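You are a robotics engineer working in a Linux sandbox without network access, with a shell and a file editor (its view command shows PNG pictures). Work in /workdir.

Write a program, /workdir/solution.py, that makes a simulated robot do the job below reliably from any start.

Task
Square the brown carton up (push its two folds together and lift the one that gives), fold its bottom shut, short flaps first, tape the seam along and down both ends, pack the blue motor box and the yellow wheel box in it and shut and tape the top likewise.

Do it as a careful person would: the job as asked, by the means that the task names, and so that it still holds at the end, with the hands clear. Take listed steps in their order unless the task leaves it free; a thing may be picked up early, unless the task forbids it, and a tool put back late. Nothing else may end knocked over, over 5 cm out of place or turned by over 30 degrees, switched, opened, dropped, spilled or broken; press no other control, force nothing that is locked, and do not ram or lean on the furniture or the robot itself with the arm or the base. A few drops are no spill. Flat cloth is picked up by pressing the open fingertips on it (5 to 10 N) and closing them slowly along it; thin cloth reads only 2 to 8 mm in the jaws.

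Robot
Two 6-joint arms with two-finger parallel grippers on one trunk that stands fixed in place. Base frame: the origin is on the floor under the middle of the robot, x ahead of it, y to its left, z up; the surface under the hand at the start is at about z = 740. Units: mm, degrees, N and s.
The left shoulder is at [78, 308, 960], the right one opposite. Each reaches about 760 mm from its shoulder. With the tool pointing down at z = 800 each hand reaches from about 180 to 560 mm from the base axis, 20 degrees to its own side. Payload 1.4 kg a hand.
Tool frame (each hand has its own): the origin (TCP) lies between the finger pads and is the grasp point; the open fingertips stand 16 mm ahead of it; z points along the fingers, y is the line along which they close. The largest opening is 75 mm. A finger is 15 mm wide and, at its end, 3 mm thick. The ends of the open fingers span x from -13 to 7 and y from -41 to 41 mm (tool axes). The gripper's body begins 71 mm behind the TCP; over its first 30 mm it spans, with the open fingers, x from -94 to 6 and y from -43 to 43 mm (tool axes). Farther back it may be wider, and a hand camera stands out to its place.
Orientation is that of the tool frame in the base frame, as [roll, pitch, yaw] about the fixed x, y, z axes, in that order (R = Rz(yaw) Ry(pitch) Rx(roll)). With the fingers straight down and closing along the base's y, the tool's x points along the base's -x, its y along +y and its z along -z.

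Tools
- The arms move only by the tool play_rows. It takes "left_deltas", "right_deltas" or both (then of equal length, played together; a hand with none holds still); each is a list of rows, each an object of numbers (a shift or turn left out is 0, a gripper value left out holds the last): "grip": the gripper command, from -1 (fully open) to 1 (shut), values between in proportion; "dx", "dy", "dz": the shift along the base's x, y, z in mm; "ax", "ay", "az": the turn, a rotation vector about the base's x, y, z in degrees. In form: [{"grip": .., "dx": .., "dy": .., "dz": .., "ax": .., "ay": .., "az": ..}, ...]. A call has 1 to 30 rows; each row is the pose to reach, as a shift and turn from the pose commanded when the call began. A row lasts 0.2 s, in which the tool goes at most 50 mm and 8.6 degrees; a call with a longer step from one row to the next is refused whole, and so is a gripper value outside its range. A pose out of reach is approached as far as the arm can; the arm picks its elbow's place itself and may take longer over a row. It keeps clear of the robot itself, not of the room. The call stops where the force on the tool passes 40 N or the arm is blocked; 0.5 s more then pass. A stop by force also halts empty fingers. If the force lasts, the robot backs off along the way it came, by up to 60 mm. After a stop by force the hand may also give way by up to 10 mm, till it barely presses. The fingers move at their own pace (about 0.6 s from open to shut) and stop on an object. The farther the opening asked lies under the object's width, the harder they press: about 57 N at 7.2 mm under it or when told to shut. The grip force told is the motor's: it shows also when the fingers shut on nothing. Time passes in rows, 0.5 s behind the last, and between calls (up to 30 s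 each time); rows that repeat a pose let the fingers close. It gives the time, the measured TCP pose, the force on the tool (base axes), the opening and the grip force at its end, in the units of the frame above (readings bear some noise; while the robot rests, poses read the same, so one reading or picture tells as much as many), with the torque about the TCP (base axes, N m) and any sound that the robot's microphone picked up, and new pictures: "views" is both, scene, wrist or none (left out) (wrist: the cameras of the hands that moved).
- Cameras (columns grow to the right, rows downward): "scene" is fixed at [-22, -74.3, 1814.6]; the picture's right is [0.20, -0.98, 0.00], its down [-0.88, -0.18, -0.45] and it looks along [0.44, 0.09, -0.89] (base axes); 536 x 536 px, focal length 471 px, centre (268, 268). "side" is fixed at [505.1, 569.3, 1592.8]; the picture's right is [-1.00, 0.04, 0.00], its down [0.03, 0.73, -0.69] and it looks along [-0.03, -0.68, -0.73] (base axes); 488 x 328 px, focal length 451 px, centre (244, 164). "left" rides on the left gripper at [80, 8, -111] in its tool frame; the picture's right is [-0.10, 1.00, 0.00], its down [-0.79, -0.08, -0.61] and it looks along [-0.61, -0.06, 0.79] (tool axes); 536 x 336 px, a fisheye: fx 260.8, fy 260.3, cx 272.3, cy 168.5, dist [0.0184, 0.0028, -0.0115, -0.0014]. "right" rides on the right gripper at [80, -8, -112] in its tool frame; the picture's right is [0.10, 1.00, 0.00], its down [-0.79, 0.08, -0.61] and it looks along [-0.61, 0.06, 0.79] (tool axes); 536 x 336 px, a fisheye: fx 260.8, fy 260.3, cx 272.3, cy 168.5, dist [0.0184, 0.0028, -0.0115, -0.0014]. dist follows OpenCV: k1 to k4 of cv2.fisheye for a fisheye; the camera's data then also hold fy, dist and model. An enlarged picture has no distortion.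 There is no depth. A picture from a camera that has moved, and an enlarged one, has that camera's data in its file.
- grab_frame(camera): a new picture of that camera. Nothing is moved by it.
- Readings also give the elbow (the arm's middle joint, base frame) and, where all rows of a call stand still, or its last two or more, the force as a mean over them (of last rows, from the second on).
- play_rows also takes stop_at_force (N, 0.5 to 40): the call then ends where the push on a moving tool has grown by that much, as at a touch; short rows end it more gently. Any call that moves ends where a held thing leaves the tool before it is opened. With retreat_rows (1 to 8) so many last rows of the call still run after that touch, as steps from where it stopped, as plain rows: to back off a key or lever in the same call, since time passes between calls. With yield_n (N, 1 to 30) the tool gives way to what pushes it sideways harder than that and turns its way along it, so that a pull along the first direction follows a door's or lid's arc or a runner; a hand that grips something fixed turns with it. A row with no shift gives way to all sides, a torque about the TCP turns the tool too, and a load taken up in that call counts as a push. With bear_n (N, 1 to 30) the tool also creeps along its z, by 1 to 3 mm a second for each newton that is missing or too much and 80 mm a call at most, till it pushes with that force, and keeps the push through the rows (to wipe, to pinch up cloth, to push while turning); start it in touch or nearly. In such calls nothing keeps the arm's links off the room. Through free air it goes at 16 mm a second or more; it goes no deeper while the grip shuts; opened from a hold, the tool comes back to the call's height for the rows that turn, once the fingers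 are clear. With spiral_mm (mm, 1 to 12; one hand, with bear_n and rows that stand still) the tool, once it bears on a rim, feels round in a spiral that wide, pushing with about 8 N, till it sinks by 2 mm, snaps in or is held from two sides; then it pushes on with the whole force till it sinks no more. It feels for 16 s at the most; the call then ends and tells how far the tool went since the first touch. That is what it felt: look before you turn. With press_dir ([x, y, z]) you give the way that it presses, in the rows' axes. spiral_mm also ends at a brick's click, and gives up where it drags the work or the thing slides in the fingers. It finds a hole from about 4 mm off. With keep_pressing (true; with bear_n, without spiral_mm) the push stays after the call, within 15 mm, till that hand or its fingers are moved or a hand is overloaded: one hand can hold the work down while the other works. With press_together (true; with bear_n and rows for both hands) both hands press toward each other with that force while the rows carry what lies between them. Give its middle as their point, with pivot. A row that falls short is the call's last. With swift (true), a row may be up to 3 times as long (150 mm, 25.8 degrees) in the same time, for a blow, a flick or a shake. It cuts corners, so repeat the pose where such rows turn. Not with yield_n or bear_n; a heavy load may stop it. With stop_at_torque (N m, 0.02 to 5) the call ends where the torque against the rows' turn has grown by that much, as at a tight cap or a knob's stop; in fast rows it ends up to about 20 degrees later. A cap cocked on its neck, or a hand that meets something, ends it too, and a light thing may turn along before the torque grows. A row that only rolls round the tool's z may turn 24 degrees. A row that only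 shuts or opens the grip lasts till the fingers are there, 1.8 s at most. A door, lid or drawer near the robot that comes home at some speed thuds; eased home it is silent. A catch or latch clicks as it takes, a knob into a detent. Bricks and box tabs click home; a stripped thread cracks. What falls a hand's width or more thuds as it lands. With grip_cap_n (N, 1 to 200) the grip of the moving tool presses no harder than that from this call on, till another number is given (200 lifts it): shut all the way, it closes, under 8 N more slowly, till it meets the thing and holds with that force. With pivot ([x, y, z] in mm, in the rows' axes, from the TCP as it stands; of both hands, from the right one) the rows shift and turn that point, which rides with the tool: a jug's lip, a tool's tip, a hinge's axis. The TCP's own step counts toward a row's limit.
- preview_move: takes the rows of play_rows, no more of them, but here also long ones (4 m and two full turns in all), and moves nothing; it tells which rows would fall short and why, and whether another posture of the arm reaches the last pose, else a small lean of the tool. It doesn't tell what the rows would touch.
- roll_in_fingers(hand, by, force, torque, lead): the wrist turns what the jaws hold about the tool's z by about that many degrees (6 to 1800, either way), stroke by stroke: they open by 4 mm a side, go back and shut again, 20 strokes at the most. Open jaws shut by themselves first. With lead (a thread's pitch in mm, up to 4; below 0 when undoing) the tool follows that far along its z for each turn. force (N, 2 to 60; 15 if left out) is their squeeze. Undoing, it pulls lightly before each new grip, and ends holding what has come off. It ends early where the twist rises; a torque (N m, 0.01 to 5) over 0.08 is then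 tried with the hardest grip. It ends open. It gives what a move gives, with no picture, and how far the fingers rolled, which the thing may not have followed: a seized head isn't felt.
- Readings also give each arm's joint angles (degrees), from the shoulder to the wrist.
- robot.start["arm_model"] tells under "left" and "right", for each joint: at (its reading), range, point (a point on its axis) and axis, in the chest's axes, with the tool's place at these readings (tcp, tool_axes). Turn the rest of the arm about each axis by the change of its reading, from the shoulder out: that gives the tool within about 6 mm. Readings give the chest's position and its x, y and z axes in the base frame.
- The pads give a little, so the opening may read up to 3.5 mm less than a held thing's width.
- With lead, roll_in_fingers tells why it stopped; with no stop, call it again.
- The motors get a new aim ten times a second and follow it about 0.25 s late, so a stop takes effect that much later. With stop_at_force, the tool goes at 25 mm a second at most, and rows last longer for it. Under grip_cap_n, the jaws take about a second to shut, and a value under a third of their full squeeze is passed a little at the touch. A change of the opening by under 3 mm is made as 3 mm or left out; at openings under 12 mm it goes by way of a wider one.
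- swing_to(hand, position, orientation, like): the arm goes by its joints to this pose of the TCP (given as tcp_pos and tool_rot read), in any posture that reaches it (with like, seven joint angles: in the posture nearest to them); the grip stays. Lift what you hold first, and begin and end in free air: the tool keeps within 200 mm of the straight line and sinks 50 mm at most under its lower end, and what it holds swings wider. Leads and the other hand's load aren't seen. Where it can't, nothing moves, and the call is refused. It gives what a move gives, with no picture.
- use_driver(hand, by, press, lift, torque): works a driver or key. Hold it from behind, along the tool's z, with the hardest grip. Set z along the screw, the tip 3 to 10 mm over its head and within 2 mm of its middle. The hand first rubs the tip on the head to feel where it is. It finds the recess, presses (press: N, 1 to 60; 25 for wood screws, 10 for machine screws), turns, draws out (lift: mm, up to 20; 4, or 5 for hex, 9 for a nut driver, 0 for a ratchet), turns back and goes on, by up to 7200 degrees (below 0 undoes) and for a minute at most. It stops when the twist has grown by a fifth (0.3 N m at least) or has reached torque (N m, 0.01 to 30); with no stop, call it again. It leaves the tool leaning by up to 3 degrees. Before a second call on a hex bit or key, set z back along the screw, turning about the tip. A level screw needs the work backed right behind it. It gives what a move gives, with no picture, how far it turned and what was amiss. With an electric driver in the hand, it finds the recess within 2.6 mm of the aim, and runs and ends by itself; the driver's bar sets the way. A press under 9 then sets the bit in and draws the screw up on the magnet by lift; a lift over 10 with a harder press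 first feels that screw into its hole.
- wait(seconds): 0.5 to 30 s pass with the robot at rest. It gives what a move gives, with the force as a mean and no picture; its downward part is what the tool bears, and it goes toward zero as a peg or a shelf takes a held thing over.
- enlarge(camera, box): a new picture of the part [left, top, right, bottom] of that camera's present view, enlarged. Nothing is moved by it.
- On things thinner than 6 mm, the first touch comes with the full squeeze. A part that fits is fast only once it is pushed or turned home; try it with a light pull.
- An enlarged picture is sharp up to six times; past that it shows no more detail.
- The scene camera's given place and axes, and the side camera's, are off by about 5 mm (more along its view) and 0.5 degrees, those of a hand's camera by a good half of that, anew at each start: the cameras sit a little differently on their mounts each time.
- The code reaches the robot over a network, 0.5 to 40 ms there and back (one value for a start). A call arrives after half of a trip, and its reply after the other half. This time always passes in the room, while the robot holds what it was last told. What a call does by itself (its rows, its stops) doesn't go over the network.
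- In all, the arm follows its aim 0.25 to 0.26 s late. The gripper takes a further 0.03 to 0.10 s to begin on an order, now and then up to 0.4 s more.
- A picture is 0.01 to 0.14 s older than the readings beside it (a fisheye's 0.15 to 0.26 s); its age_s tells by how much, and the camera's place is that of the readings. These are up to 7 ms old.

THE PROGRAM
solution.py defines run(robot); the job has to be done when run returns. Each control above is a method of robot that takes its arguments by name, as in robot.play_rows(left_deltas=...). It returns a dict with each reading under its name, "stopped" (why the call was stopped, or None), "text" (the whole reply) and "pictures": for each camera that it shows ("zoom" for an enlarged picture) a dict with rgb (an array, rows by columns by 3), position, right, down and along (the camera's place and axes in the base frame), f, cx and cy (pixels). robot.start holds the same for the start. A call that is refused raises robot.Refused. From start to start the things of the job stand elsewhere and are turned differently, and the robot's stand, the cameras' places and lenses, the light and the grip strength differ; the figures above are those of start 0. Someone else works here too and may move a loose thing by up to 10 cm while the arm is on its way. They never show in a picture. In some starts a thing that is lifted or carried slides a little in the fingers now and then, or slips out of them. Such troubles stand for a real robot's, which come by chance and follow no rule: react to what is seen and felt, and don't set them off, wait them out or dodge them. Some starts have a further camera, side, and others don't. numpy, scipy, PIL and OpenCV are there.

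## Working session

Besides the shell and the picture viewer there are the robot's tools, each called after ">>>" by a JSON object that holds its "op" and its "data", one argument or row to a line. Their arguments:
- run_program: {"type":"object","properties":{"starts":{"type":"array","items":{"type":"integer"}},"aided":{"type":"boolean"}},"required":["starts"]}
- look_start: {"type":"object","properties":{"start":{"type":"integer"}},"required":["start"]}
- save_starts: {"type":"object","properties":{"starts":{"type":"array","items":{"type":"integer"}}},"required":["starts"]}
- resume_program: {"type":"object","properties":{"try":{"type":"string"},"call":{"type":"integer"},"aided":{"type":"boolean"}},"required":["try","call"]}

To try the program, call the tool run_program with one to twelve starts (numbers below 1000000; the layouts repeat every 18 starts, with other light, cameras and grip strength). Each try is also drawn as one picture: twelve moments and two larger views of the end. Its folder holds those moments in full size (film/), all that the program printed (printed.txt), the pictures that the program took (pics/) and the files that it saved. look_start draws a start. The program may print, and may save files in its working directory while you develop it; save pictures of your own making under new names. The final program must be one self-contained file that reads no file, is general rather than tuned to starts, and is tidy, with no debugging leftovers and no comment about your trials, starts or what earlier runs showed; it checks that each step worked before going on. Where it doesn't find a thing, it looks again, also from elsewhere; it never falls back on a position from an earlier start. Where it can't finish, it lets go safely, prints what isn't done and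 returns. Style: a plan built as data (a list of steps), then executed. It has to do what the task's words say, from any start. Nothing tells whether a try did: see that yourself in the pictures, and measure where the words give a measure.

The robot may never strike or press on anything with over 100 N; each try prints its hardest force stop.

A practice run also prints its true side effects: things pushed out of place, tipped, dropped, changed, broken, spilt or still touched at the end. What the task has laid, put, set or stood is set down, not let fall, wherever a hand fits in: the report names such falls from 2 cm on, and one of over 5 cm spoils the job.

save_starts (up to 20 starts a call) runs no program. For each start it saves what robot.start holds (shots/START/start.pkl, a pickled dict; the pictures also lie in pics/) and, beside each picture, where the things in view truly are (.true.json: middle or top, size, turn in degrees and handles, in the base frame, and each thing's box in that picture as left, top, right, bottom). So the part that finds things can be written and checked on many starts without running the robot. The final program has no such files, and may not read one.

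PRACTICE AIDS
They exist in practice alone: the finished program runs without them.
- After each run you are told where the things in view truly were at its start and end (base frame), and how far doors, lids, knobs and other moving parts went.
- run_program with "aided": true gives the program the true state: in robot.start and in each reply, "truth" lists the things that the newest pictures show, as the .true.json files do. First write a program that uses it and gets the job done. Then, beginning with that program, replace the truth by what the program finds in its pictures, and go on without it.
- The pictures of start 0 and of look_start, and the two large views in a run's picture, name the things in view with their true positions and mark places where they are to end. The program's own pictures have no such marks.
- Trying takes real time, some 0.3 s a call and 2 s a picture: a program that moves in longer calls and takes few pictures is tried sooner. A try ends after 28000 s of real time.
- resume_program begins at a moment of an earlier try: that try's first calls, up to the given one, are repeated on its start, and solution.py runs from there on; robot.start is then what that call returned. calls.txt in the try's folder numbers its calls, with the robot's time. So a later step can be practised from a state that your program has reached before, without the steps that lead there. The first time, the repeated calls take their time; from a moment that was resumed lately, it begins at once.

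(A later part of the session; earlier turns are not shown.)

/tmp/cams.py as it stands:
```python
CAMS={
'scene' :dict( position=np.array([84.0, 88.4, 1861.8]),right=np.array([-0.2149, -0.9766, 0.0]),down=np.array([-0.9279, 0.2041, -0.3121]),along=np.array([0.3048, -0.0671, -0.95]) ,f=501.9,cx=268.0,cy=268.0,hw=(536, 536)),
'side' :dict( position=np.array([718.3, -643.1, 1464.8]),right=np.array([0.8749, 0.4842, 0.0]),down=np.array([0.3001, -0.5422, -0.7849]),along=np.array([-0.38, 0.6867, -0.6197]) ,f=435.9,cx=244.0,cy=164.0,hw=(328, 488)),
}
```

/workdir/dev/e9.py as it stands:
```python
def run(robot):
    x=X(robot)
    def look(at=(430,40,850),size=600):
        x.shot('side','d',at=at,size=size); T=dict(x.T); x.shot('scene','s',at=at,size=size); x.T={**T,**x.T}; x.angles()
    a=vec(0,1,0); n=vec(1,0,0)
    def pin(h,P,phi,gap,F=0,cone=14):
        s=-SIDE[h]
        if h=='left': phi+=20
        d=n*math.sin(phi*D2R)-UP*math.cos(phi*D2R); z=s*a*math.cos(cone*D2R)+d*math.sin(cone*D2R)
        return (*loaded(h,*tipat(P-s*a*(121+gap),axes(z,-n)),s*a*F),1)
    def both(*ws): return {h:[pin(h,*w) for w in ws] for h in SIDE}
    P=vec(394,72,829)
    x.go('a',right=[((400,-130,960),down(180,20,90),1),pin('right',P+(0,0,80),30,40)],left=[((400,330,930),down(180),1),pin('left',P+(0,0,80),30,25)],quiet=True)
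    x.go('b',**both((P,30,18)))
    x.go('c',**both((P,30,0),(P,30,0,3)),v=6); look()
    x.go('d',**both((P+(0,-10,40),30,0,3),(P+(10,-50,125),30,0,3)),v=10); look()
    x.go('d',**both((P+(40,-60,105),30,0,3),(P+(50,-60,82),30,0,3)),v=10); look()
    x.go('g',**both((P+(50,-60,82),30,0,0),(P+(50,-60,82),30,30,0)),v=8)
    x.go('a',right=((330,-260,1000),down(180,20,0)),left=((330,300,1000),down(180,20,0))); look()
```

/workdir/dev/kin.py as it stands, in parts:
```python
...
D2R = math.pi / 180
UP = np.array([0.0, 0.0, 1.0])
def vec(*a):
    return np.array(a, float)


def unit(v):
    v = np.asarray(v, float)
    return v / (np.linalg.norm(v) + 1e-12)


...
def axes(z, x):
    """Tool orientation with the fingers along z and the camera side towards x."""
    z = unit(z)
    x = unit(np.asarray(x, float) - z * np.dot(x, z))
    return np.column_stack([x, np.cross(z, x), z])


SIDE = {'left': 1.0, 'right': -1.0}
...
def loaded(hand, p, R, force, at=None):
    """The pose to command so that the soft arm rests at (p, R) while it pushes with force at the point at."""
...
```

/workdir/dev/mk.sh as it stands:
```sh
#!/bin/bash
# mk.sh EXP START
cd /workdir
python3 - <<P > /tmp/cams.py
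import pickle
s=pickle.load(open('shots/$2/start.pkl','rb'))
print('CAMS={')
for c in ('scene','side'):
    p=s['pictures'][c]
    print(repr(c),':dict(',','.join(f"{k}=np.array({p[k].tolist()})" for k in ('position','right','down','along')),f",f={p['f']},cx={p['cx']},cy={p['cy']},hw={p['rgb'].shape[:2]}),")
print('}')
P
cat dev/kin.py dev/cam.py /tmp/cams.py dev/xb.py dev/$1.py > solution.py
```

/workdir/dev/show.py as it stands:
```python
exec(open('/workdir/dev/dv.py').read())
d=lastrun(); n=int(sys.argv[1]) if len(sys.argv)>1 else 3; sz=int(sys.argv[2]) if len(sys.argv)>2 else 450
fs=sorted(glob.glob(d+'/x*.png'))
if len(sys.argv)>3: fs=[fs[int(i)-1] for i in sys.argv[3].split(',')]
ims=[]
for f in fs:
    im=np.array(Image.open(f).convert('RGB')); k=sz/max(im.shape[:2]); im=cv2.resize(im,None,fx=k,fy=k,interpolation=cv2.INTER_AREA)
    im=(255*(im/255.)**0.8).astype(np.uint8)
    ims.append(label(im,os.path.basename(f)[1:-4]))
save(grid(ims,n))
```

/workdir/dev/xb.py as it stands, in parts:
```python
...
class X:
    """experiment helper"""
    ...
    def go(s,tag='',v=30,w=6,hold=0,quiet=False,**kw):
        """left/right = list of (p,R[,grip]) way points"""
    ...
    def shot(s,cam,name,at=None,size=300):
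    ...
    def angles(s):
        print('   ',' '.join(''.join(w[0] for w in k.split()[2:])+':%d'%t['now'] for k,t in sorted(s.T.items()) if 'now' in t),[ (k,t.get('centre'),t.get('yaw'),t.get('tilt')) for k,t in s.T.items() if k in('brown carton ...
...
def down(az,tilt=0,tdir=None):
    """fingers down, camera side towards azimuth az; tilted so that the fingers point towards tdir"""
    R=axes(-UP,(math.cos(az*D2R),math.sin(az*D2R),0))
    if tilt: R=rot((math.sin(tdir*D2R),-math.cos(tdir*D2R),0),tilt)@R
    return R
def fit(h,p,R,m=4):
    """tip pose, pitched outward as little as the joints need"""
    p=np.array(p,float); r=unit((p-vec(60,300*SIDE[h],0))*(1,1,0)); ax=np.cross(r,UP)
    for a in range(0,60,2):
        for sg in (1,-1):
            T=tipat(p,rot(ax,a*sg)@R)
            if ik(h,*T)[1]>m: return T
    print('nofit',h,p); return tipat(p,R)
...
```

>>> {"op": "resume_program", "data": {
  "try": "012_start9",
  "call": 25,
  "aided": true
}}

```text
start 9: the program ran to its end; ended at 53 s after 15 calls; force stops 0; side effects: none; picture: runs/025_start9/film.png
truly, at the start (base frame, mm): blue motor box middle [545.0, 365.0, 764.0], turned -132.0 degrees; brown carton inside top [385.0, 85.0, 828.0], turned -90.0 degrees; yellow wheel box middle [311.0, 380.0, 760.0], turned 75.0 degrees; red tape gun middle [454.0, -346.0, 769.0], turned 10.0 degrees; brown carton right bottom flap middle [340.0, -120.0, 745.0], turned to -0.0 degrees (shut 90.0, open 0.0); brown carton right wall middle [430.0, -120.0, 745.0], turned to 2.0 degrees (shut 90.0, open 0.0); brown carton back bottom flap middle [336.0, -85.0, 752.0], turned to 0.0 degrees (shut 90.0, open 0.0); brown carton back wall middle [430.0, -85.0, 752.0], turned to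 178.0 degrees (shut 90.0, open 0.0); brown carton right top flap middle [520.0, -120.0, 745.0], turned to -0.0 degrees (shut 90.0, open 0.0); brown carton back top flap middle [524.0, -85.0, 752.0], turned to 0.0 degrees (shut 90.0, open 0.0)
truly, at the end (base frame, mm): brown carton middle [350.0, -5.0, 876.0], turned -93.0 degrees; blue motor box middle [545.0, 365.0, 764.0], turned -132.0 degrees; brown carton inside top [436.0, -10.0, 921.0], turned -93.0 degrees; yellow wheel box middle [311.0, 380.0, 760.0], turned 75.0 degrees; brown carton right bottom flap middle [429.0, -114.0, 966.0], turned to -0.0 degrees (shut 90.0, open 0.0); brown carton left bottom flap middle [442.0, 130.0, 966.0], turned to 0.0 degrees (shut 90.0, open 0.0); brown carton right wall middle [429.0, -114.0, 876.0], turned to 102.3 degrees (shut 90.0, open 0.0); brown carton left wall middle [442.0, 130.0, 876.0], turned to 102.3 degrees (shut 90.0, open 0.0); brown carton front bottom flap middle [350.0, -5.0, 970.0], turned to 0.1 degrees (shut 90.0, open 0.0); brown carton right top flap middle [429.0, -114.0, 787.0], turned to -0.0 degrees (shut 90.0, open 0.0); red tape gun middle [454.0, -346.0, 769.0], turned 10.0 degrees; brown carton left top flap middle [442.0, 129.0, 787.0], turned to 1.1 degrees (shut 90.0, open 0.0); brown carton front top flap middle [350.0, -5.0, 783.0], turned to -0.1 degrees (shut 90.0, open 0.0); brown carton back bottom flap middle [521.0, 21.0, 970.0], turned to 0.0 degrees (shut 90.0, open 0.0); brown carton back wall middle [521.0, 21.0, 876.0], turned to 77.7 degrees (shut 90.0, open 0.0); brown carton back top flap middle [521.0, 21.0, 783.0], turned to 0.8 degrees (shut 90.0, open 0.0)
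truly, parts that move: brown carton right bottom flap turns from 90 (shut) to 0 (open) degrees: -0 at the start, -0 to -0 on the way, -0 at the end; brown carton right wall turns from 90 (shut) to 0 (open) degrees: 2 at the start, 2 to 106 on the way, 102.3 at the end; brown carton back bottom flap turns from 90 (shut) to 0 (open) degrees: 0 at the start, 0 to 0 on the way, 0 at the end; brown carton back wall turns from 90 (shut) to 0 (open) degrees: 178 at the start, 74 to 178 on the way, 77.7 at the end; brown carton right top flap turns from 90 (shut) to 0 (open) degrees: -0 at the start, -0 to -0 on the way, -0 at the end; brown carton back top flap turns from 90 (shut) to 0 (open) degrees: 0 at the start, 0 to 0.8 on the way, 0.8 at the end; brown carton left wall turns from 90 (shut) to 0 (open) degrees: 93.2 at the start, 91.1 to 106 on the way, 102.3 at the end; brown carton left bottom flap turns from 90 (shut) to 0 (open) degrees: -0 at the start, -0 to -0 on the way, 0 at the end
b |l p[391.6 226.8 830.8] e[ 0.6  0.3 -0.7] r[ 0.4 -0.1 -0.1] F[-2.6 -2.5  2.6] w0.0 |r p[390.9 -81.1 834.1] e[-1.2  1.4  1.7] r[ 0.3 -0.4  0.2] F[-0.7 -0.8  2.5] w0.0 stops so far: 2, the hardest at 47 N
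c |l p[391.4 210.5 829.4] e[ 1.4  3.7 -3.2] r[ 1.1 -1.1  0.3] F[ 2.3  8.1 -4. ] w0.0 |r p[390.9 -65.4 832.5] e[-0.7 -2.4 -0.6] r[ 0.1  0.  -0. ] F[-3.8 -8.4  3.7] w0.0 stops so far: 2, the hardest at 47 N
    bbf:0 btf:0 bw:88 fbf:0 ftf:0 lbf:0 ltf:1 lw:91 rbf:0 rtf:0 rw:91 [('brown carton', [430.0, 67.0, 742.0], -91.0, 0)]
d |l p[403.  159.9 952.9] e[ 3.1  2.9 -4.1] r[ 0.9 -0.2  0.8] F[ 0.4  3.1 -3.4] w0.0 |r p[ 401.7 -114.4  954.9] e[ 0.6 -1.4 -3.1] r[-0.6 -0.2 -0.4] F[-1.3 -2.5 -1.9] w0.0 stops so far: 2, the hardest at 47 N
    bbf:0 btf:0 bw:74 fbf:0 ftf:0 lbf:0 ltf:1 lw:106 rbf:0 rtf:0 rw:106 [('brown carton', [313.0, 2.0, 906.0], -95.0, 89)]
d |l p[439.3 148.3 920.1] e[-0.5  1.6  6.2] r[-1.6 -0.4 -0.7] F[1.7 5.8 2.7] w0.0 |r p[ 441.1 -125.8  919.1] e[ 0.2 -3.2  4. ] r[ 1.4 -0.   0.4] F[-2.8 -5.   3.1] w0.0 stops so far: 2, the hardest at 47 N
    bbf:0 btf:0 bw:74 fbf:0 ftf:0 lbf:0 ltf:1 lw:105 rbf:0 rtf:0 rw:105 [('brown carton', [351.0, -9.0, 876.0], -94.0, 90)]
g |l p[441.9 177.2 913.6] e[ 0.9 -1.3  0.1] r[ 0.2 -0.1 -0.1] F[-3.4 -2.4  1.7] w0.0 |r p[ 440.7 -153.8  913.6] e[-1.4  0.7 -0.8] r[ 0.4 -0.2  0.2] F[-3.9  2.9  1. ] w0.0 stops so far: 2, the hardest at 47 N
a |l p[ 330.   298.9 1000. ] e[ 0.  -1.1  0. ] r[-0.2 -0.2 -0.2] F[3.8 0.5 1.7] w0.0 |r p[ 329.5 -259.9  999.1] e[-0.5  0.1 -0.9] r[0.2 0.1 0.3] F[ 0.1 -0.8 -0.8] w0.0 stops so far: 2, the hardest at 47 N
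    bbf:0 btf:0 bw:77 fbf:0 ftf:0 lbf:0 ltf:1 lw:102 rbf:0 rtf:0 rw:102 [('brown carton', [350.0, -5.0, 876.0], -93.0, 90)]
```

```bash
cd /workdir; python3 dev/show.py 4 330 1,3,5,7,2,4,6,8
```

```text
(no output)
```

View /workdir/v/a.png

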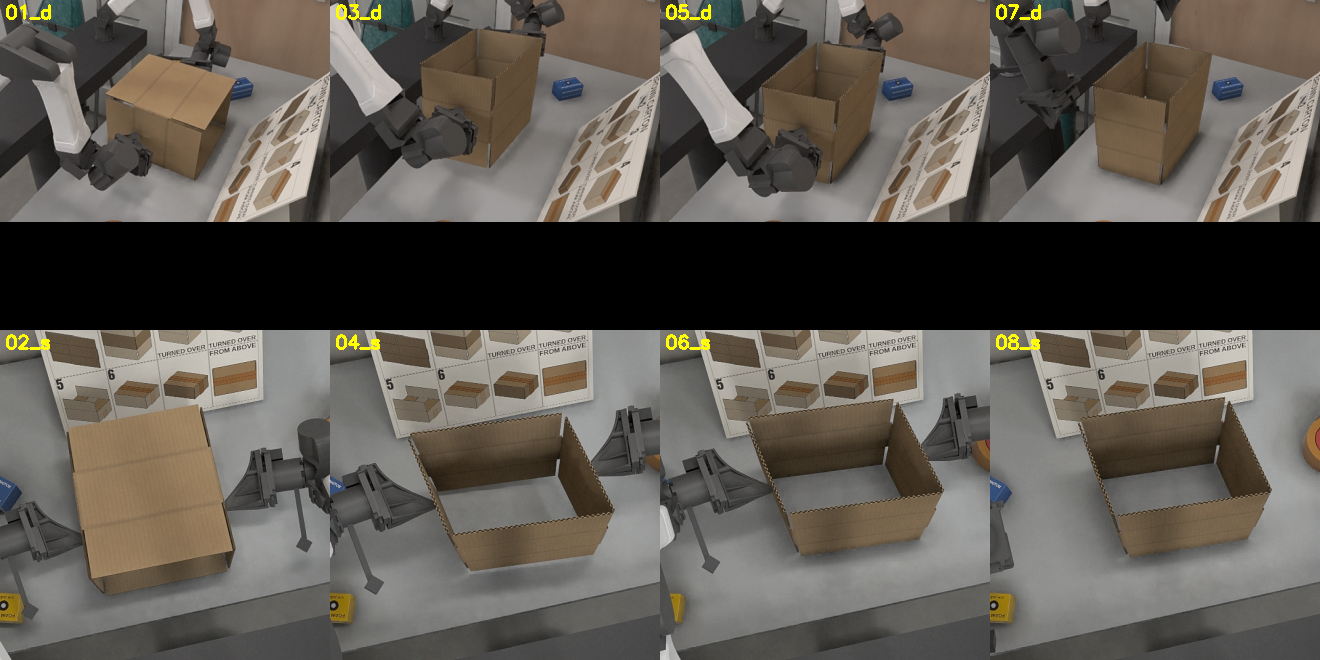

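```bash
cd /workdir
cat > dev/e10.py <<'E'
def run(robot):
    x=X(robot)
    def look(at=(436,8,900),size=500):
        x.shot('side','d',at=at,size=size); T=dict(x.T); x.shot('scene','s',at=at,size=size); x.T={**T,**x.T}; x.angles()
    C=vec(436,8,0); a=unit((13,244,0)); n=vec(a[1],-a[0],0)
    def sf(h,d,z,t=35):
        s=SIDE[h]; R=axes(-UP*math.cos(t*D2R)-s*a*math.sin(t*D2R),s*a)
        return (*fit(h,C+s*a*(122-d)+UP*z,R),1)
    def both(*ws): return {h:[sf(h,*w) for w in ws] for h in SIDE}
    x.go('a',**both((-40,1000),(-15,985)),quiet=True)
    x.go('b',**both((25,975)),v=10); look()
    x.go('b',**both((50,945),(55,925)),v=10); look()
    x.go('b',**both((40,960),(20,1000)),v=10); look()
    x.go('b',**both((50,945),(52,905)),v=10); look()
    x.go('b',**both((40,960),(20,1000)),v=10); look()
    x.go('b',**both((50,945),(48,885)),v=10); look()
    x.go('b',**both((40,960),(20,1000)),v=10); look()
    x.go('a',right=((330,-260,1000),down(180,20,0)),left=((330,300,1000),down(180,20,0))); look()
E
dev/mk.sh e10 9
```

```text
(no output)
```

>>> {"op": "resume_program", "data": {
  "try": "025_start9",
  "call": 15,
  "aided": true
}}

```text
start 9: the program ran to its end; ended at 50 s after 25 calls; force stops 0; side effects: none; picture: runs/026_start9/film.png
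truly, at the start (base frame, mm): blue motor box middle [545.0, 365.0, 764.0], turned -132.0 degrees; brown carton inside top [385.0, 85.0, 828.0], turned -90.0 degrees; yellow wheel box middle [311.0, 380.0, 760.0], turned 75.0 degrees; red tape gun middle [454.0, -346.0, 769.0], turned 10.0 degrees; brown carton right bottom flap middle [340.0, -120.0, 745.0], turned to -0.0 degrees (shut 90.0, open 0.0); brown carton right wall middle [430.0, -120.0, 745.0], turned to 2.0 degrees (shut 90.0, open 0.0); brown carton back bottom flap middle [336.0, -85.0, 752.0], turned to 0.0 degrees (shut 90.0, open 0.0); brown carton back wall middle [430.0, -85.0, 752.0], turned to 178.0 degrees (shut 90.0, open 0.0); brown carton right top flap middle [520.0, -120.0, 745.0], turned to -0.0 degrees (shut 90.0, open 0.0); brown carton back top flap middle [524.0, -85.0, 752.0], turned to 0.0 degrees (shut 90.0, open 0.0)
truly, at the end (base frame, mm): brown carton middle [387.0, 63.0, 742.0], turned -96.0 degrees; blue motor box middle [545.0, 365.0, 764.0], turned -132.0 degrees; brown carton inside top [342.0, 68.0, 828.0], turned -96.0 degrees; yellow wheel box middle [311.0, 380.0, 760.0], turned 75.0 degrees; brown carton right wall middle [368.0, -110.0, 809.0], turned to 51.5 degrees (shut 90.0, open 0.0); brown carton left bottom flap middle [304.0, 141.0, 811.0], turned to -0.0 degrees (shut 90.0, open 0.0); brown carton right bottom flap middle [278.0, -101.0, 809.0], turned to -0.0 degrees (shut 90.0, open 0.0); brown carton back wall middle [375.0, -42.0, 879.0], turned to 128.5 degrees (shut 90.0, open 0.0); brown carton left wall middle [394.0, 131.0, 811.0], turned to 51.5 degrees (shut 90.0, open 0.0); brown carton back bottom flap middle [282.0, -32.0, 879.0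], turned to 0.1 degrees (shut 90.0, open 0.0); brown carton right top flap middle [457.0, -120.0, 809.0], turned to -0.0 degrees (shut 90.0, open 0.0); brown carton back top flap middle [468.0, -52.0, 877.0], turned to 1.6 degrees (shut 90.0, open 0.0); red tape gun middle [454.0, -346.0, 769.0], turned 10.0 degrees; brown carton left top flap middle [483.0, 121.0, 811.0], turned to 1.3 degrees (shut 90.0, open 0.0); brown carton front bottom flap middle [293.0, 73.0, 742.0], turned to 0.9 degrees (shut 90.0, open 0.0); brown carton front top flap middle [480.0, 53.0, 742.0], turned to 0.6 degrees (shut 90.0, open 0.0)
truly, parts that move: brown carton right bottom flap turns from 90 (shut) to 0 (open) degrees: -0 at the start, -0 to -0 on the way, -0 at the end; brown carton right wall turns from 90 (shut) to 0 (open) degrees: 2 at the start, 2 to 133.1 on the way, 51.5 at the end; brown carton back bottom flap turns from 90 (shut) to 0 (open) degrees: 0 at the start, 0 to 0.1 on the way, 0.1 at the end; brown carton back wall turns from 90 (shut) to 0 (open) degrees: 178 at the start, 46.9 to 178 on the way, 128.5 at the end; brown carton right top flap turns from 90 (shut) to 0 (open) degrees: -0 at the start, -0 to -0 on the way, -0 at the end; brown carton back top flap turns from 90 (shut) to 0 (open) degrees: 0 at the start, 0 to 2.4 on the way, 1.6 at the end; brown carton left wall turns from 90 (shut) to 0 (open) degrees: 2 at the start, 2 to 133.1 on the way, 51.5 at the end; brown carton left bottom flap turns from 90 (shut) to 0 (open) degrees: 0 at the start, 0 to 0 on the way, -0 at the end
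b |l p[441.9 107.1 989.9] e[ 0.3 -6.9  1.8] r[-0.2  1.2 -1.7] F[-4.8  1.2 -1.9] w0.0 |r p[ 432.1 -101.5  984.3] e[ 1.7 -3.5 -3.8] r[ 0.6 -1.6 -0.1] F[-5.  -0.9 -1.9] w0.0
    bbf:0 btf:0 bw:113 fbf:0 ftf:0 lbf:0 ltf:1 lw:66 rbf:0 rtf:0 rw:66 [('brown carton', [386.0, 31.0, 742.0], -99.0, 0)]
b |l p[438.7  77.7 938.8] e[-1.4 -6.4  0.7] r[-0.3  1.2 -1.8] F[0.7 0.1 0.4] w0.0 |r p[433.6 -71.4 935.2] e[ 1.7 -3.3 -2.9] r[ 0.7 -1.7 -0.2] F[-0.6 -0.6  0.4] w0.0
    bbf:0 btf:0 bw:113 fbf:0 ftf:0 lbf:0 ltf:1 lw:66 rbf:0 rtf:0 rw:66 [('brown carton', [386.0, 31.0, 742.0], -99.0, 0)]
b |l p[ 442.1  110.9 1015.3] e[ 0.2 -8.1  2.2] r[ 0.2  1.1 -1.6] F[-5.1  0.8 -2.4] w0.0 |r p[ 434.1 -105.8 1007.7] e[ 4.  -2.8 -5.4] r[ 0.4 -1.7 -0.4] F[-1.4  0.4 -1.1] w0.0
    bbf:0 btf:0 bw:113 fbf:0 ftf:0 lbf:0 ltf:1 lw:66 rbf:0 rtf:0 rw:66 [('brown carton', [386.0, 31.0, 742.0], -99.0, 0)]
b |l p[440.9  78.2 920.1] e[ 0.7 -8.9  2. ] r[-0.3  1.2 -1.8] F[0.5 0.4 1.7] w0.0 |r p[435.1 -73.8 916.3] e[ 3.3 -2.7 -1.8] r[ 0.7 -2.  -0.3] F[-0.1 -1.2  4.1] w0.0
    bbf:0 btf:2 bw:115 fbf:0 ftf:0 lbf:0 ltf:1 lw:64 rbf:0 rtf:0 rw:64 [('brown carton', [388.0, 35.0, 742.0], -99.0, 0)]
b |l p[ 442.6  111.2 1013. ] e[ 0.7 -7.8 -0.1] r[ 0.2  1.1 -1.5] F[-6.2  1.3 -2.6] w0.0 |r p[ 432.9 -106.3 1007. ] e[ 2.8 -3.3 -6.1] r[ 0.4 -1.7 -0.4] F[-0.8  0.8 -2.9] w0.0
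    bbf:0 btf:1 bw:115 fbf:0 ftf:0 lbf:0 ltf:1 lw:64 rbf:0 rtf:0 rw:64 [('brown carton', [388.0, 35.0, 742.0], -99.0, 0)]
b |l p[439.5  84.3 900. ] e[-0.9 -6.8  1.9] r[-0.2  1.2 -1.5] F[ 1.7 -0.2  0.5] w0.0 |r p[434.1 -78.3 896.5] e[ 2.5 -3.2 -1.6] r[ 0.7 -1.8 -0.3] F[-0.4 -0.2  2.4] w0.0
    bbf:0 btf:1 bw:128 fbf:0 ftf:0 lbf:0 ltf:1 lw:51 rbf:0 rtf:0 rw:51 [('brown carton', [387.0, 63.0, 742.0], -96.0, 0)]
b |l p[ 440.8  112.9 1012.8] e[-1.1 -6.1 -0.3] r[ 0.2  1.1 -1.5] F[-7.5  1.2 -3.9] w0.0 |r p[ 433.2 -107.2 1009.5] e[ 3.1 -4.2 -3.6] r[ 0.4 -1.7 -0.4] F[3.6 1.7 0.2] w0.0
    bbf:0 btf:1 bw:128 fbf:0 ftf:0 lbf:0 ltf:1 lw:51 rbf:0 rtf:0 rw:51 [('brown carton', [387.0, 63.0, 742.0], -96.0, 0)]
a |l p[ 330.4  291.8 1001.6] e[ 0.4 -8.2  1.6] r[-1.8 -0.3 -1.6] F[ 4.1 -0.3  1.1] w0.0 |r p[ 332.  -263.6  995.6] e[ 2.  -3.6 -4.4] r[-1.6 -0.6  0.8] F[2.4 0.7 1. ] w0.0
    bbf:0 btf:1 bw:128 fbf:0 ftf:0 lbf:0 ltf:1 lw:51 rbf:0 rtf:0 rw:51 [('brown carton', [387.0, 63.0, 742.0], -96.0, 0)]
```

```bash
cd /workdir; head -4 $(ls -d runs/* | tail -1)/printed.txt | cut -c1-200; python3 dev/show.py 4 330 2,4,6,8,12,14,16,15
```

```text
b |l p[441.9 107.1 989.9] e[ 0.3 -6.9  1.8] r[-0.2  1.2 -1.7] F[-4.8  1.2 -1.9] w0.0 |r p[ 432.1 -101.5  984.3] e[ 1.7 -3.5 -3.8] r[ 0.6 -1.6 -0.1] F[-5.  -0.9 -1.9] w0.0
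    bbf:0 btf:0 bw:113 fbf:0 ftf:0 lbf:0 ltf:1 lw:66 rbf:0 rtf:0 rw:66 [('brown carton', [386.0, 31.0, 742.0], -99.0, 0)]
b |l p[438.7  77.7 938.8] e[-1.4 -6.4  0.7] r[-0.3  1.2 -1.8] F[0.7 0.1 0.4] w0.0 |r p[433.6 -71.4 935.2] e[ 1.7 -3.3 -2.9] r[ 0.7 -1.7 -0.2] F[-0.6 -0.6  0.4] w0.0
    bbf:0 btf:0 bw:113 fbf:0 ftf:0 lbf:0 ltf:1 lw:66 rbf:0 rtf:0 rw:66 [('brown carton', [386.0, 31.0, 742.0], -99.0, 0)]
```

View /workdir/v/a.png

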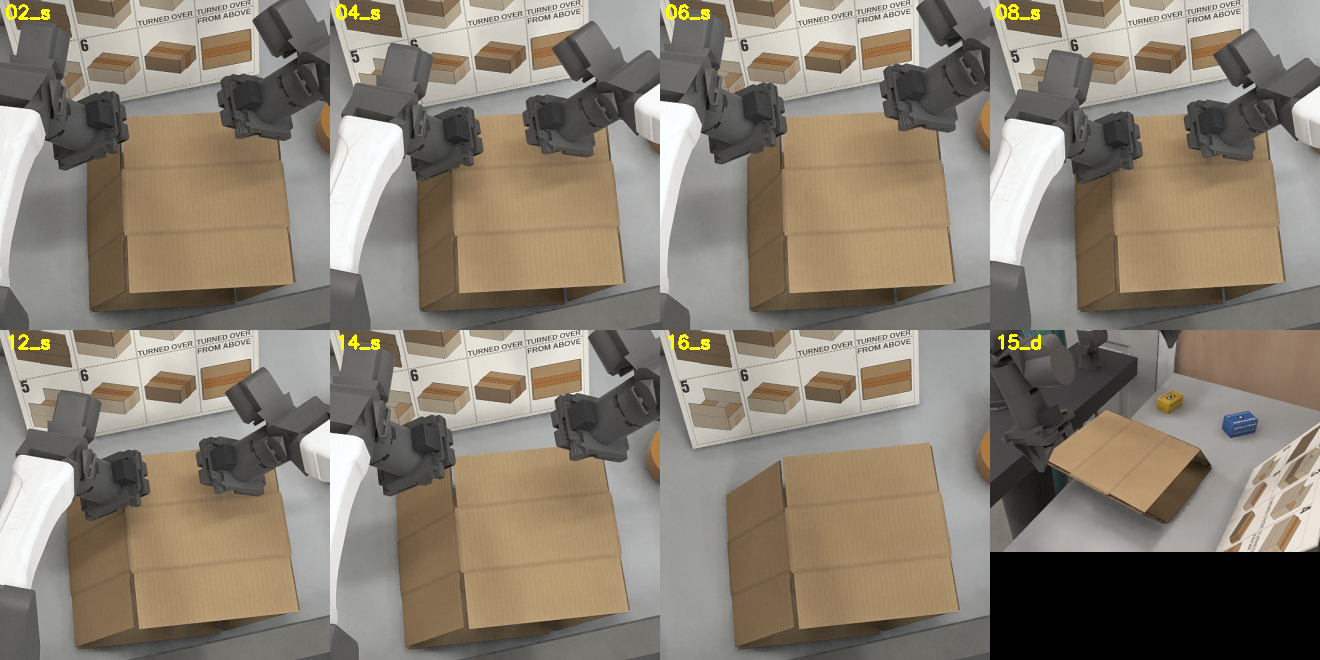

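```bash
cd /workdir; tail -3 runs/025_start9/calls.txt
```

```text
38 53.3 s play_rows
39 53.3 s enlarge
40 53.4 s enlarge
```

>>> {"op": "resume_program", "data": {
  "try": "025_start9",
  "call": 40,
  "aided": true
}}

```text
start 9: the program ran to its end; ended at 80 s after 25 calls; force stops 1, the hardest at 56 N; side effects: none; picture: runs/027_start9/film.png
truly, at the start (base frame, mm): blue motor box middle [545.0, 365.0, 764.0], turned -132.0 degrees; brown carton inside top [385.0, 85.0, 828.0], turned -90.0 degrees; yellow wheel box middle [311.0, 380.0, 760.0], turned 75.0 degrees; red tape gun middle [454.0, -346.0, 769.0], turned 10.0 degrees; brown carton right bottom flap middle [340.0, -120.0, 745.0], turned to -0.0 degrees (shut 90.0, open 0.0); brown carton right wall middle [430.0, -120.0, 745.0], turned to 2.0 degrees (shut 90.0, open 0.0); brown carton back bottom flap middle [336.0, -85.0, 752.0], turned to 0.0 degrees (shut 90.0, open 0.0); brown carton back wall middle [430.0, -85.0, 752.0], turned to 178.0 degrees (shut 90.0, open 0.0); brown carton right top flap middle [520.0, -120.0, 745.0], turned to -0.0 degrees (shut 90.0, open 0.0); brown carton back top flap middle [524.0, -85.0, 752.0], turned to 0.0 degrees (shut 90.0, open 0.0)
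truly, at the end (base frame, mm): brown carton middle [309.0, 39.0, 876.0], turned -114.0 degrees; blue motor box middle [545.0, 365.0, 764.0], turned -132.0 degrees; brown carton inside top [389.0, 4.0, 921.0], turned -114.0 degrees; yellow wheel box middle [311.0, 380.0, 760.0], turned 75.0 degrees; brown carton right bottom flap middle [341.0, -103.0, 966.0], turned to 3.7 degrees (shut 90.0, open 0.0); brown carton right wall middle [340.0, -106.0, 876.0], turned to 91.2 degrees (shut 90.0, open 0.0); brown carton left bottom flap middle [437.0, 114.0, 966.0], turned to 4.5 degrees (shut 90.0, open 0.0); brown carton left wall middle [439.0, 118.0, 876.0], turned to 91.2 degrees (shut 90.0, open 0.0); brown carton right top flap middle [340.0, -105.0, 787.0], turned to -0.0 degrees (shut 90.0, open 0.0); brown carton front bottom flap middle [308.0, 40.0, 970.0], turned to -1.3 degrees (shut 90.0, open 0.0); brown carton back bottom flap middle [470.0, -27.0, 970.0], turned to -0.8 degrees (shut 90.0, open 0.0); red tape gun middle [454.0, -346.0, 769.0], turned 10.0 degrees; brown carton back wall middle [470.0, -27.0, 876.0], turned to 88.8 degrees (shut 90.0, open 0.0); brown carton left top flap middle [439.0, 118.0, 787.0], turned to -1.3 degrees (shut 90.0, open 0.0); brown carton front top flap middle [309.0, 39.0, 783.0], turned to 0.0 degrees (shut 90.0, open 0.0); brown carton back top flap middle [470.0, -27.0, 783.0], turned to -0.0 degrees (shut 90.0, open 0.0)
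truly, parts that move: brown carton right bottom flap turns from 90 (shut) to 0 (open) degrees: -0 at the start, -0 to 17.1 on the way, 3.7 at the end; brown carton right wall turns from 90 (shut) to 0 (open) degrees: 2 at the start, 2 to 135 on the way, 91.2 at the end; brown carton back bottom flap turns from 90 (shut) to 0 (open) degrees: 0 at the start, -11.5 to 0 on the way, -0.8 at the end; brown carton back wall turns from 90 (shut) to 0 (open) degrees: 178 at the start, 45 to 178 on the way, 88.8 at the end; brown carton right top flap turns from 90 (shut) to 0 (open) degrees: -0 at the start, -0 to -0 on the way, -0 at the end; brown carton back top flap turns from 90 (shut) to 0 (open) degrees: 0 at the start, -0.1 to 8.1 on the way, -0 at the end; brown carton left wall turns from 90 (shut) to 0 (open) degrees: 93.2 at the start, 91.1 to 135.1 on the way, 91.2 at the end; brown carton left bottom flap turns from 90 (shut) to 0 (open) degrees: -0 at the start, -0 to 17.2 on the way, 4.5 at the end
 [('brown carton', [345.0, 3.0, 876.0], -116.0, 90)]
b |l p[433.2 106.1 938.5] e[-6.9 22.   0.4] r[4.9 1.2 2. ] F[-1.  13.1 11.6] w0.0 |r p[439.9 -87.2 939.9] e[  8.  -19.1   1.8] r[-4.7 -1.9 -2. ] F[  2.8 -13.5  10.5] w0.0 stops so far: 2, the hardest at 47 N
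    bbf:-11 btf:0 bw:45 fbf:-11 ftf:0 lbf:17 ltf:1 lw:135 rbf:17 rtf:0 rw:135 [('brown carton', [344.0, -9.0, 876.0], -124.0, 90)]
b |l p[ 443.4  123.7 1012.1] e[ 1.5  4.7 -1. ] r[ 0.7 -0.4  0.4] F[-5.1  0.9 -2.3] w0.0 |r p[ 429.1 -103.5 1013.4] e[-1.  -0.5  0.3] r[-0.5  0.3 -0.3] F[-2.2 -0.1 -1.7] w0.0 stops so far: 2, the hardest at 47 N
    bbf:-1 btf:0 bw:57 fbf:-1 ftf:0 lbf:4 ltf:1 lw:122 rbf:4 rtf:0 rw:122 [('brown carton', [347.0, 24.0, 876.0], -132.0, 90)]
b |l p[450.4  97.7 936.2] e[10.2 10.6 18.1] r[ 1.1 -3.2  2.8] F[ 1.  13.  35.2] w0.0 |r p[438.1 -93.1 931.5] e[  6.3 -22.   13.4] r[-3.8 -2.5 -2.1] F[ -7.7 -24.3  30.1] w0.0 stops so far: 2, the hardest at 47 N
    bbf:-8 btf:8 bw:45 fbf:-10 ftf:-8 lbf:13 ltf:-4 lw:135 rbf:14 rtf:0 rw:135 [('brown carton', [356.0, 0.0, 876.0], -135.0, 90)]
b |l p[ 441.8  121.6 1012.4] e[-0.1  2.6 -0.7] r[ 0.8 -0.3  0.4] F[-4.1  1.4 -2.9] w0.0 |r p[ 430.2 -105.6 1011.2] e[ 0.1 -2.6 -1.9] r[-0.8  0.2 -0.2] F[-2.5 -0.3 -0.8] w0.0 stops so far: 2, the hardest at 47 N
    bbf:-2 btf:0 bw:57 fbf:-1 ftf:-1 lbf:5 ltf:-1 lw:123 rbf:4 rtf:0 rw:123 [('brown carton', [331.0, 11.0, 901.0], -131.0, 89)]
b |l p[446.1 108.2 932. ] e[ 5.7 17.1 33.9] r[ 2.8 -2.3  2.6] F[-4.9  3.9  2.1] w0.0 |r p[437.6 -90.7 938.9] e[  6.  -15.6  40.8] r[-1.6 -2.8 -1.6] F[-7.9 -7.9 11.5] w0.0 STOP row 14 (right hand): passed its limit at 56 N (the readings are from a stops so far: 3, the hardest at 56 N
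    bbf:-11 btf:3 bw:45 fbf:-8 ftf:0 lbf:14 ltf:-1 lw:135 rbf:13 rtf:0 rw:135 [('brown carton', [347.0, 0.0, 876.0], -131.0, 90)]
b |l p[ 440.   118.5 1008.1] e[-1.9 -0.5 -5. ] r[ 0.5  0.4 -0.4] F[-2.5  0.9 -2.8] w0.0 |r p[ 427.3 -102.9 1001.8] e[ -2.8   0.1 -11.3] r[-1.1  1.5 -0.2] F[-0.6 -0.9 -1.6] w0.0 stops so far: 3, the hardest at 56 N
    bbf:-2 btf:0 bw:52 fbf:-1 ftf:0 lbf:5 ltf:-1 lw:127 rbf:4 rtf:0 rw:127 [('brown carton', [323.0, 9.0, 921.0], -131.0, 95)]
a |l p[328.5 298.1 997.1] e[-1.5 -1.9 -2.9] r[-0.7 -0.3 -0.8] F[ 4.1 -0.7  2. ] w0.0 |r p[ 329.6 -257.1  992.2] e[-0.4  2.9 -7.8] r[ 1.4  0.5 -0.1] F[-2.7  0.9 -1.9] w0.0 stops so far: 3, the hardest at 56 N
    bbf:0 btf:0 bw:88 fbf:-1 ftf:0 lbf:4 ltf:-1 lw:91 rbf:3 rtf:0 rw:91 [('brown carton', [309.0, 39.0, 876.0], -114.0, 90)]
```

```bash
cd /workdir; head -4 $(ls -d runs/* | tail -1)/printed.txt | cut -c1-200; python3 dev/show.py 4 330 2,4,6,8,12,14,16,15
```

```text
b |l p[440.2 122.7 987. ] e[-1.4  8.7 -1.1] r[ 2.1 -0.1  0.6] F[-2.6  2.6 -0.2] w0.0 |r p[ 430.5 -104.6  987.5] e[ 0.1 -6.6 -0.6] r[-1.8  0.1 -0.5] F[-3.8 -2.6 -1.1] w0.0 stops so far: 2, the hardest 
    bbf:-2 btf:0 bw:60 fbf:-1 ftf:0 lbf:8 ltf:1 lw:120 rbf:6 rtf:0 rw:120 [('brown carton', [345.0, 3.0, 876.0], -116.0, 90)]
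b |l p[433.2 106.1 938.5] e[-6.9 22.   0.4] r[4.9 1.2 2. ] F[-1.  13.1 11.6] w0.0 |r p[439.9 -87.2 939.9] e[  8.  -19.1   1.8] r[-4.7 -1.9 -2. ] F[  2.8 -13.5  10.5] w0.0 stops so far: 2, the hardest 
    bbf:-11 btf:0 bw:45 fbf:-11 ftf:0 lbf:17 ltf:1 lw:135 rbf:17 rtf:0 rw:135 [('brown carton', [344.0, -9.0, 876.0], -124.0, 90)]
```

View /workdir/v/a.png

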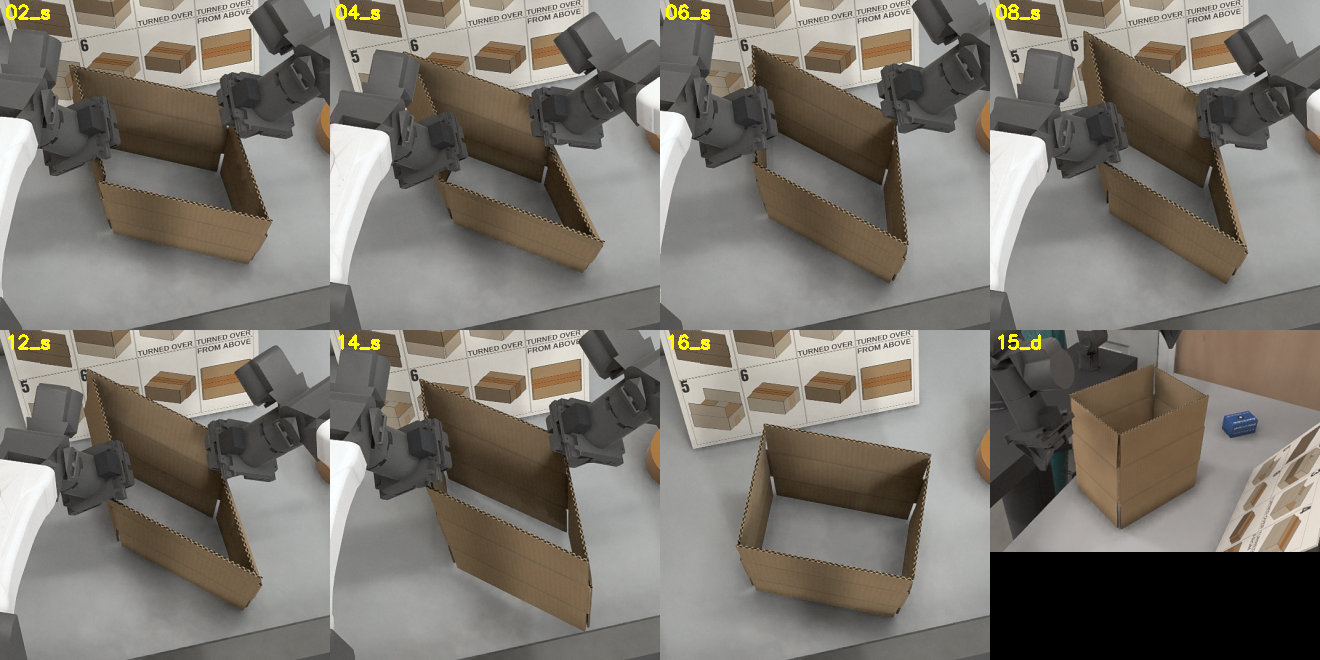

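```bash
cd /workdir
cat > dev/e10.py <<'E'
def run(robot):
    x=X(robot)
    def look(at=(436,8,900),size=500):
        x.shot('side','d',at=at,size=size); T=dict(x.T); x.shot('scene','s',at=at,size=size); x.T={**T,**x.T}; x.angles()
    C=vec(436,8,0); a=unit((13,244,0)); n=vec(a[1],-a[0],0)
    def sf(h,phi,s_=66,gap=0,F=2.5,t=25,pitch=15):
        s=SIDE[h]; i=-s*a
        z=unit(-UP+i*math.tan(t*D2R)+n*math.tan(pitch*D2R)); R=axes(z,-n)
        e=UP*math.cos(phi*D2R)+i*math.sin(phi*D2R); m=i*math.cos(phi*D2R)-UP*math.sin(phi*D2R)
        P=C-i*120+UP*923+e*s_-m*(4+gap)-n*22
        y=R[:,1]*np.sign(R[:,1]@i)
        return (*loaded(h,P+y*20-z*16,R,m*F,P),-0.07)
    def both(*ws): return {h:[sf(h,*w) for w in ws] for h in SIDE}
    x.go('a',**both((0,120,25,0,25,25)),quiet=True)
    x.go('a',**both((0,68,14,0)),quiet=True)
    x.go('b',**both((0,68,0,0),(15,68),(30,68)),v=8); look()
    x.go('b',**both((45,66),(60,62)),v=8); look()
    x.go('b',**both((75,58,0,3,25,5),(90,52,0,3,25,0)),v=8); look()
    x.go('b',**both((107,48,0,4,25,0)),v=8); look()
    x.go('b',**both((60,55,0,0),(20,110,0,0,25,25)),v=15); look()
    x.go('a',right=((330,-260,1050),down(180,30,0)),left=((330,300,1050),down(180,30,0))); look()
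E
dev/mk.sh e10 9
```

```text
(no output)
```

>>> {"op": "resume_program", "data": {
  "try": "025_start9",
  "call": 40,
  "aided": true
}}

```text
start 9: the program ran to its end; ended at 69 s after 20 calls; force stops 0; side effects: none; picture: runs/028_start9/film.png
truly, at the start (base frame, mm): blue motor box middle [545.0, 365.0, 764.0], turned -132.0 degrees; brown carton inside top [385.0, 85.0, 828.0], turned -90.0 degrees; yellow wheel box middle [311.0, 380.0, 760.0], turned 75.0 degrees; red tape gun middle [454.0, -346.0, 769.0], turned 10.0 degrees; brown carton right bottom flap middle [340.0, -120.0, 745.0], turned to -0.0 degrees (shut 90.0, open 0.0); brown carton right wall middle [430.0, -120.0, 745.0], turned to 2.0 degrees (shut 90.0, open 0.0); brown carton back bottom flap middle [336.0, -85.0, 752.0], turned to 0.0 degrees (shut 90.0, open 0.0); brown carton back wall middle [430.0, -85.0, 752.0], turned to 178.0 degrees (shut 90.0, open 0.0); brown carton right top flap middle [520.0, -120.0, 745.0], turned to -0.0 degrees (shut 90.0, open 0.0); brown carton back top flap middle [524.0, -85.0, 752.0], turned to 0.0 degrees (shut 90.0, open 0.0)
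truly, at the end (base frame, mm): brown carton middle [350.0, 9.0, 876.0], turned -91.0 degrees; blue motor box middle [545.0, 365.0, 764.0], turned -132.0 degrees; brown carton inside top [437.0, 7.0, 921.0], turned -91.0 degrees; yellow wheel box middle [311.0, 380.0, 760.0], turned 75.0 degrees; brown carton right bottom flap middle [434.0, -78.0, 950.0], turned to 51.6 degrees (shut 90.0, open 0.0); brown carton right wall middle [435.0, -111.0, 876.0], turned to 92.0 degrees (shut 90.0, open 0.0); brown carton left bottom flap middle [440.0, 97.0, 949.0], turned to 54.0 degrees (shut 90.0, open 0.0); brown carton left wall middle [439.0, 132.0, 876.0], turned to 92.0 degrees (shut 90.0, open 0.0); brown carton front bottom flap middle [349.0, 9.0, 970.0], turned to -1.5 degrees (shut 90.0, open 0.0); brown carton right top flap middle [435.0, -111.0, 787.0], turned to -0.0 degrees (shut 90.0, open 0.0); red tape gun middle [454.0, -346.0, 769.0], turned 10.0 degrees; brown carton left top flap middle [439.0, 131.0, 787.0], turned to 1.1 degrees (shut 90.0, open 0.0); brown carton back bottom flap middle [525.0, 12.0, 970.0], turned to -1.5 degrees (shut 90.0, open 0.0); brown carton back wall middle [524.0, 12.0, 876.0], turned to 88.0 degrees (shut 90.0, open 0.0); brown carton front top flap middle [350.0, 9.0, 783.0], turned to 0.3 degrees (shut 90.0, open 0.0); brown carton back top flap middle [523.0, 12.0, 783.0], turned to 0.5 degrees (shut 90.0, open 0.0)
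truly, parts that move: brown carton right bottom flap turns from 90 (shut) to 0 (open) degrees: -0 at the start, -0 to 102.4 on the way, 51.6 at the end; brown carton right wall turns from 90 (shut) to 0 (open) degrees: 2 at the start, 2 to 102.3 on the way, 92 at the end; brown carton back bottom flap turns from 90 (shut) to 0 (open) degrees: 0 at the start, -2.7 to 0 on the way, -1.5 at the end; brown carton back wall turns from 90 (shut) to 0 (open) degrees: 178 at the start, 77.7 to 178 on the way, 88 at the end; brown carton right top flap turns from 90 (shut) to 0 (open) degrees: -0 at the start, -0 to -0 on the way, -0 at the end; brown carton back top flap turns from 90 (shut) to 0 (open) degrees: 0 at the start, 0 to 0.8 on the way, 0.5 at the end; brown carton left bottom flap turns from 90 (shut) to 0 (open) degrees: 0 at the start, 0 to 107.2 on the way, 54 at the end; brown carton left wall turns from 90 (shut) to 0 (open) degrees: 102.3 at the start, 92 to 102.3 on the way, 92 at the end
b |l p[ 415.1   91.4 1005.2] e[ 1.7  8.5 -1.6] r[ 1.8 -0.5  0.3] F[-0.7  4.4  2. ] w40.2 |r p[ 403.7  -69.6 1007.2] e[-2.2 -5.5  0.2] r[-1.4  0.2 -0.2] F[-0.9 -4.   3.5] w40.2 stops so far: 2, the hardest at 47 N
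    bbf:0 btf:0 bw:85 fbf:0 ftf:0 lbf:27 ltf:1 lw:94 rbf:26 rtf:0 rw:94 [('brown carton', [350.0, 7.0, 876.0], -92.0, 90)]
b |l p[416.1  66.6 981. ] e[4.5 1.6 3.2] r[-0.3 -0.8  0. ] F[3.9 0.4 7.2] w39.9 |r p[405.4 -45.8 982.5] e[-0.5  0.5  4.8] r[ 0.6 -0.  -0.2] F[-4.5 -3.3  4.4] w39.9 stops so far: 2, the hardest at 47 N
    bbf:-2 btf:0 bw:86 fbf:-2 ftf:0 lbf:59 ltf:1 lw:93 rbf:57 rtf:0 rw:93 [('brown carton', [350.0, 8.0, 876.0], -91.0, 90)]
b |l p[419.6  61.7 950.7] e[ 2.4 -6.4  5.2] r[-2.2  0.1  0.4] F[-6.9 -0.2  1.9] w39.6 |r p[411.6 -41.9 952.3] e[0.9 8.1 7.1] r[ 2.8 -0.1 -0.5] F[-5.3  0.3  2.5] w39.6 stops so far: 2, the hardest at 47 N
    bbf:-1 btf:0 bw:87 fbf:-1 ftf:0 lbf:89 ltf:1 lw:92 rbf:85 rtf:0 rw:92 [('brown carton', [350.0, 9.0, 876.0], -91.0, 90)]
b |l p[419.2  67.4 933.5] e[ 1.9 -9.3  4.6] r[-2.7  0.2  0.4] F[ 7.6 -4.1  3.9] w39.6 |r p[411.4 -47.6 937.1] e[ 1.9 11.2  8.6] r[ 3.3 -0.1 -0.2] F[4.2 4.9 4.5] w39.6 stops so far: 2, the hardest at 47 N
    bbf:-1 btf:0 bw:87 fbf:-1 ftf:0 lbf:107 ltf:1 lw:92 rbf:102 rtf:0 rw:92 [('brown carton', [350.0, 9.0, 876.0], -91.0, 90)]
b |l p[ 411.1   84.6 1049.7] e[-0.7  1.   0.2] r[ 0.1  0.3 -0.2] F[ 5.6 -1.2  2.3] w39.9 |r p[ 404.4  -64.7 1050.5] e[ 0.5 -0.1  1. ] r[ 0.1  0.1 -0. ] F[2.2 0.5 1. ] w39.9 stops so far: 2, the hardest at 47 N
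    bbf:-1 btf:0 bw:88 fbf:-1 ftf:0 lbf:54 ltf:1 lw:92 rbf:51 rtf:0 rw:92 [('brown carton', [350.0, 9.0, 876.0], -91.0, 90)]
a |l p[ 330.6  302.1 1049.8] e[ 0.6  2.1 -0.2] r[0.2 0.1 0.2] F[2.  0.9 1.7] w39.9 |r p[ 330.3 -260.1 1048.7] e[ 0.3 -0.1 -1.3] r[ 0.3 -0.  -0.2] F[3.7 1.6 1.7] w39.9 stops so far: 2, the hardest at 47 N
    bbf:-1 btf:0 bw:88 fbf:-1 ftf:0 lbf:54 ltf:1 lw:92 rbf:51 rtf:0 rw:92 [('brown carton', [350.0, 9.0, 876.0], -91.0, 90)]
```

```bash
cd /workdir; head -4 $(ls -d runs/* | tail -1)/printed.txt | cut -c1-200; python3 dev/show.py 4 330 2,4,6,8,7,10,12,11
```

```text
b |l p[ 415.1   91.4 1005.2] e[ 1.7  8.5 -1.6] r[ 1.8 -0.5  0.3] F[-0.7  4.4  2. ] w40.2 |r p[ 403.7  -69.6 1007.2] e[-2.2 -5.5  0.2] r[-1.4  0.2 -0.2] F[-0.9 -4.   3.5] w40.2 stops so far: 2, the har
    bbf:0 btf:0 bw:85 fbf:0 ftf:0 lbf:27 ltf:1 lw:94 rbf:26 rtf:0 rw:94 [('brown carton', [350.0, 7.0, 876.0], -92.0, 90)]
b |l p[416.1  66.6 981. ] e[4.5 1.6 3.2] r[-0.3 -0.8  0. ] F[3.9 0.4 7.2] w39.9 |r p[405.4 -45.8 982.5] e[-0.5  0.5  4.8] r[ 0.6 -0.  -0.2] F[-4.5 -3.3  4.4] w39.9 stops so far: 2, the hardest at 47 N
    bbf:-2 btf:0 bw:86 fbf:-2 ftf:0 lbf:59 ltf:1 lw:93 rbf:57 rtf:0 rw:93 [('brown carton', [350.0, 8.0, 876.0], -91.0, 90)]
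```

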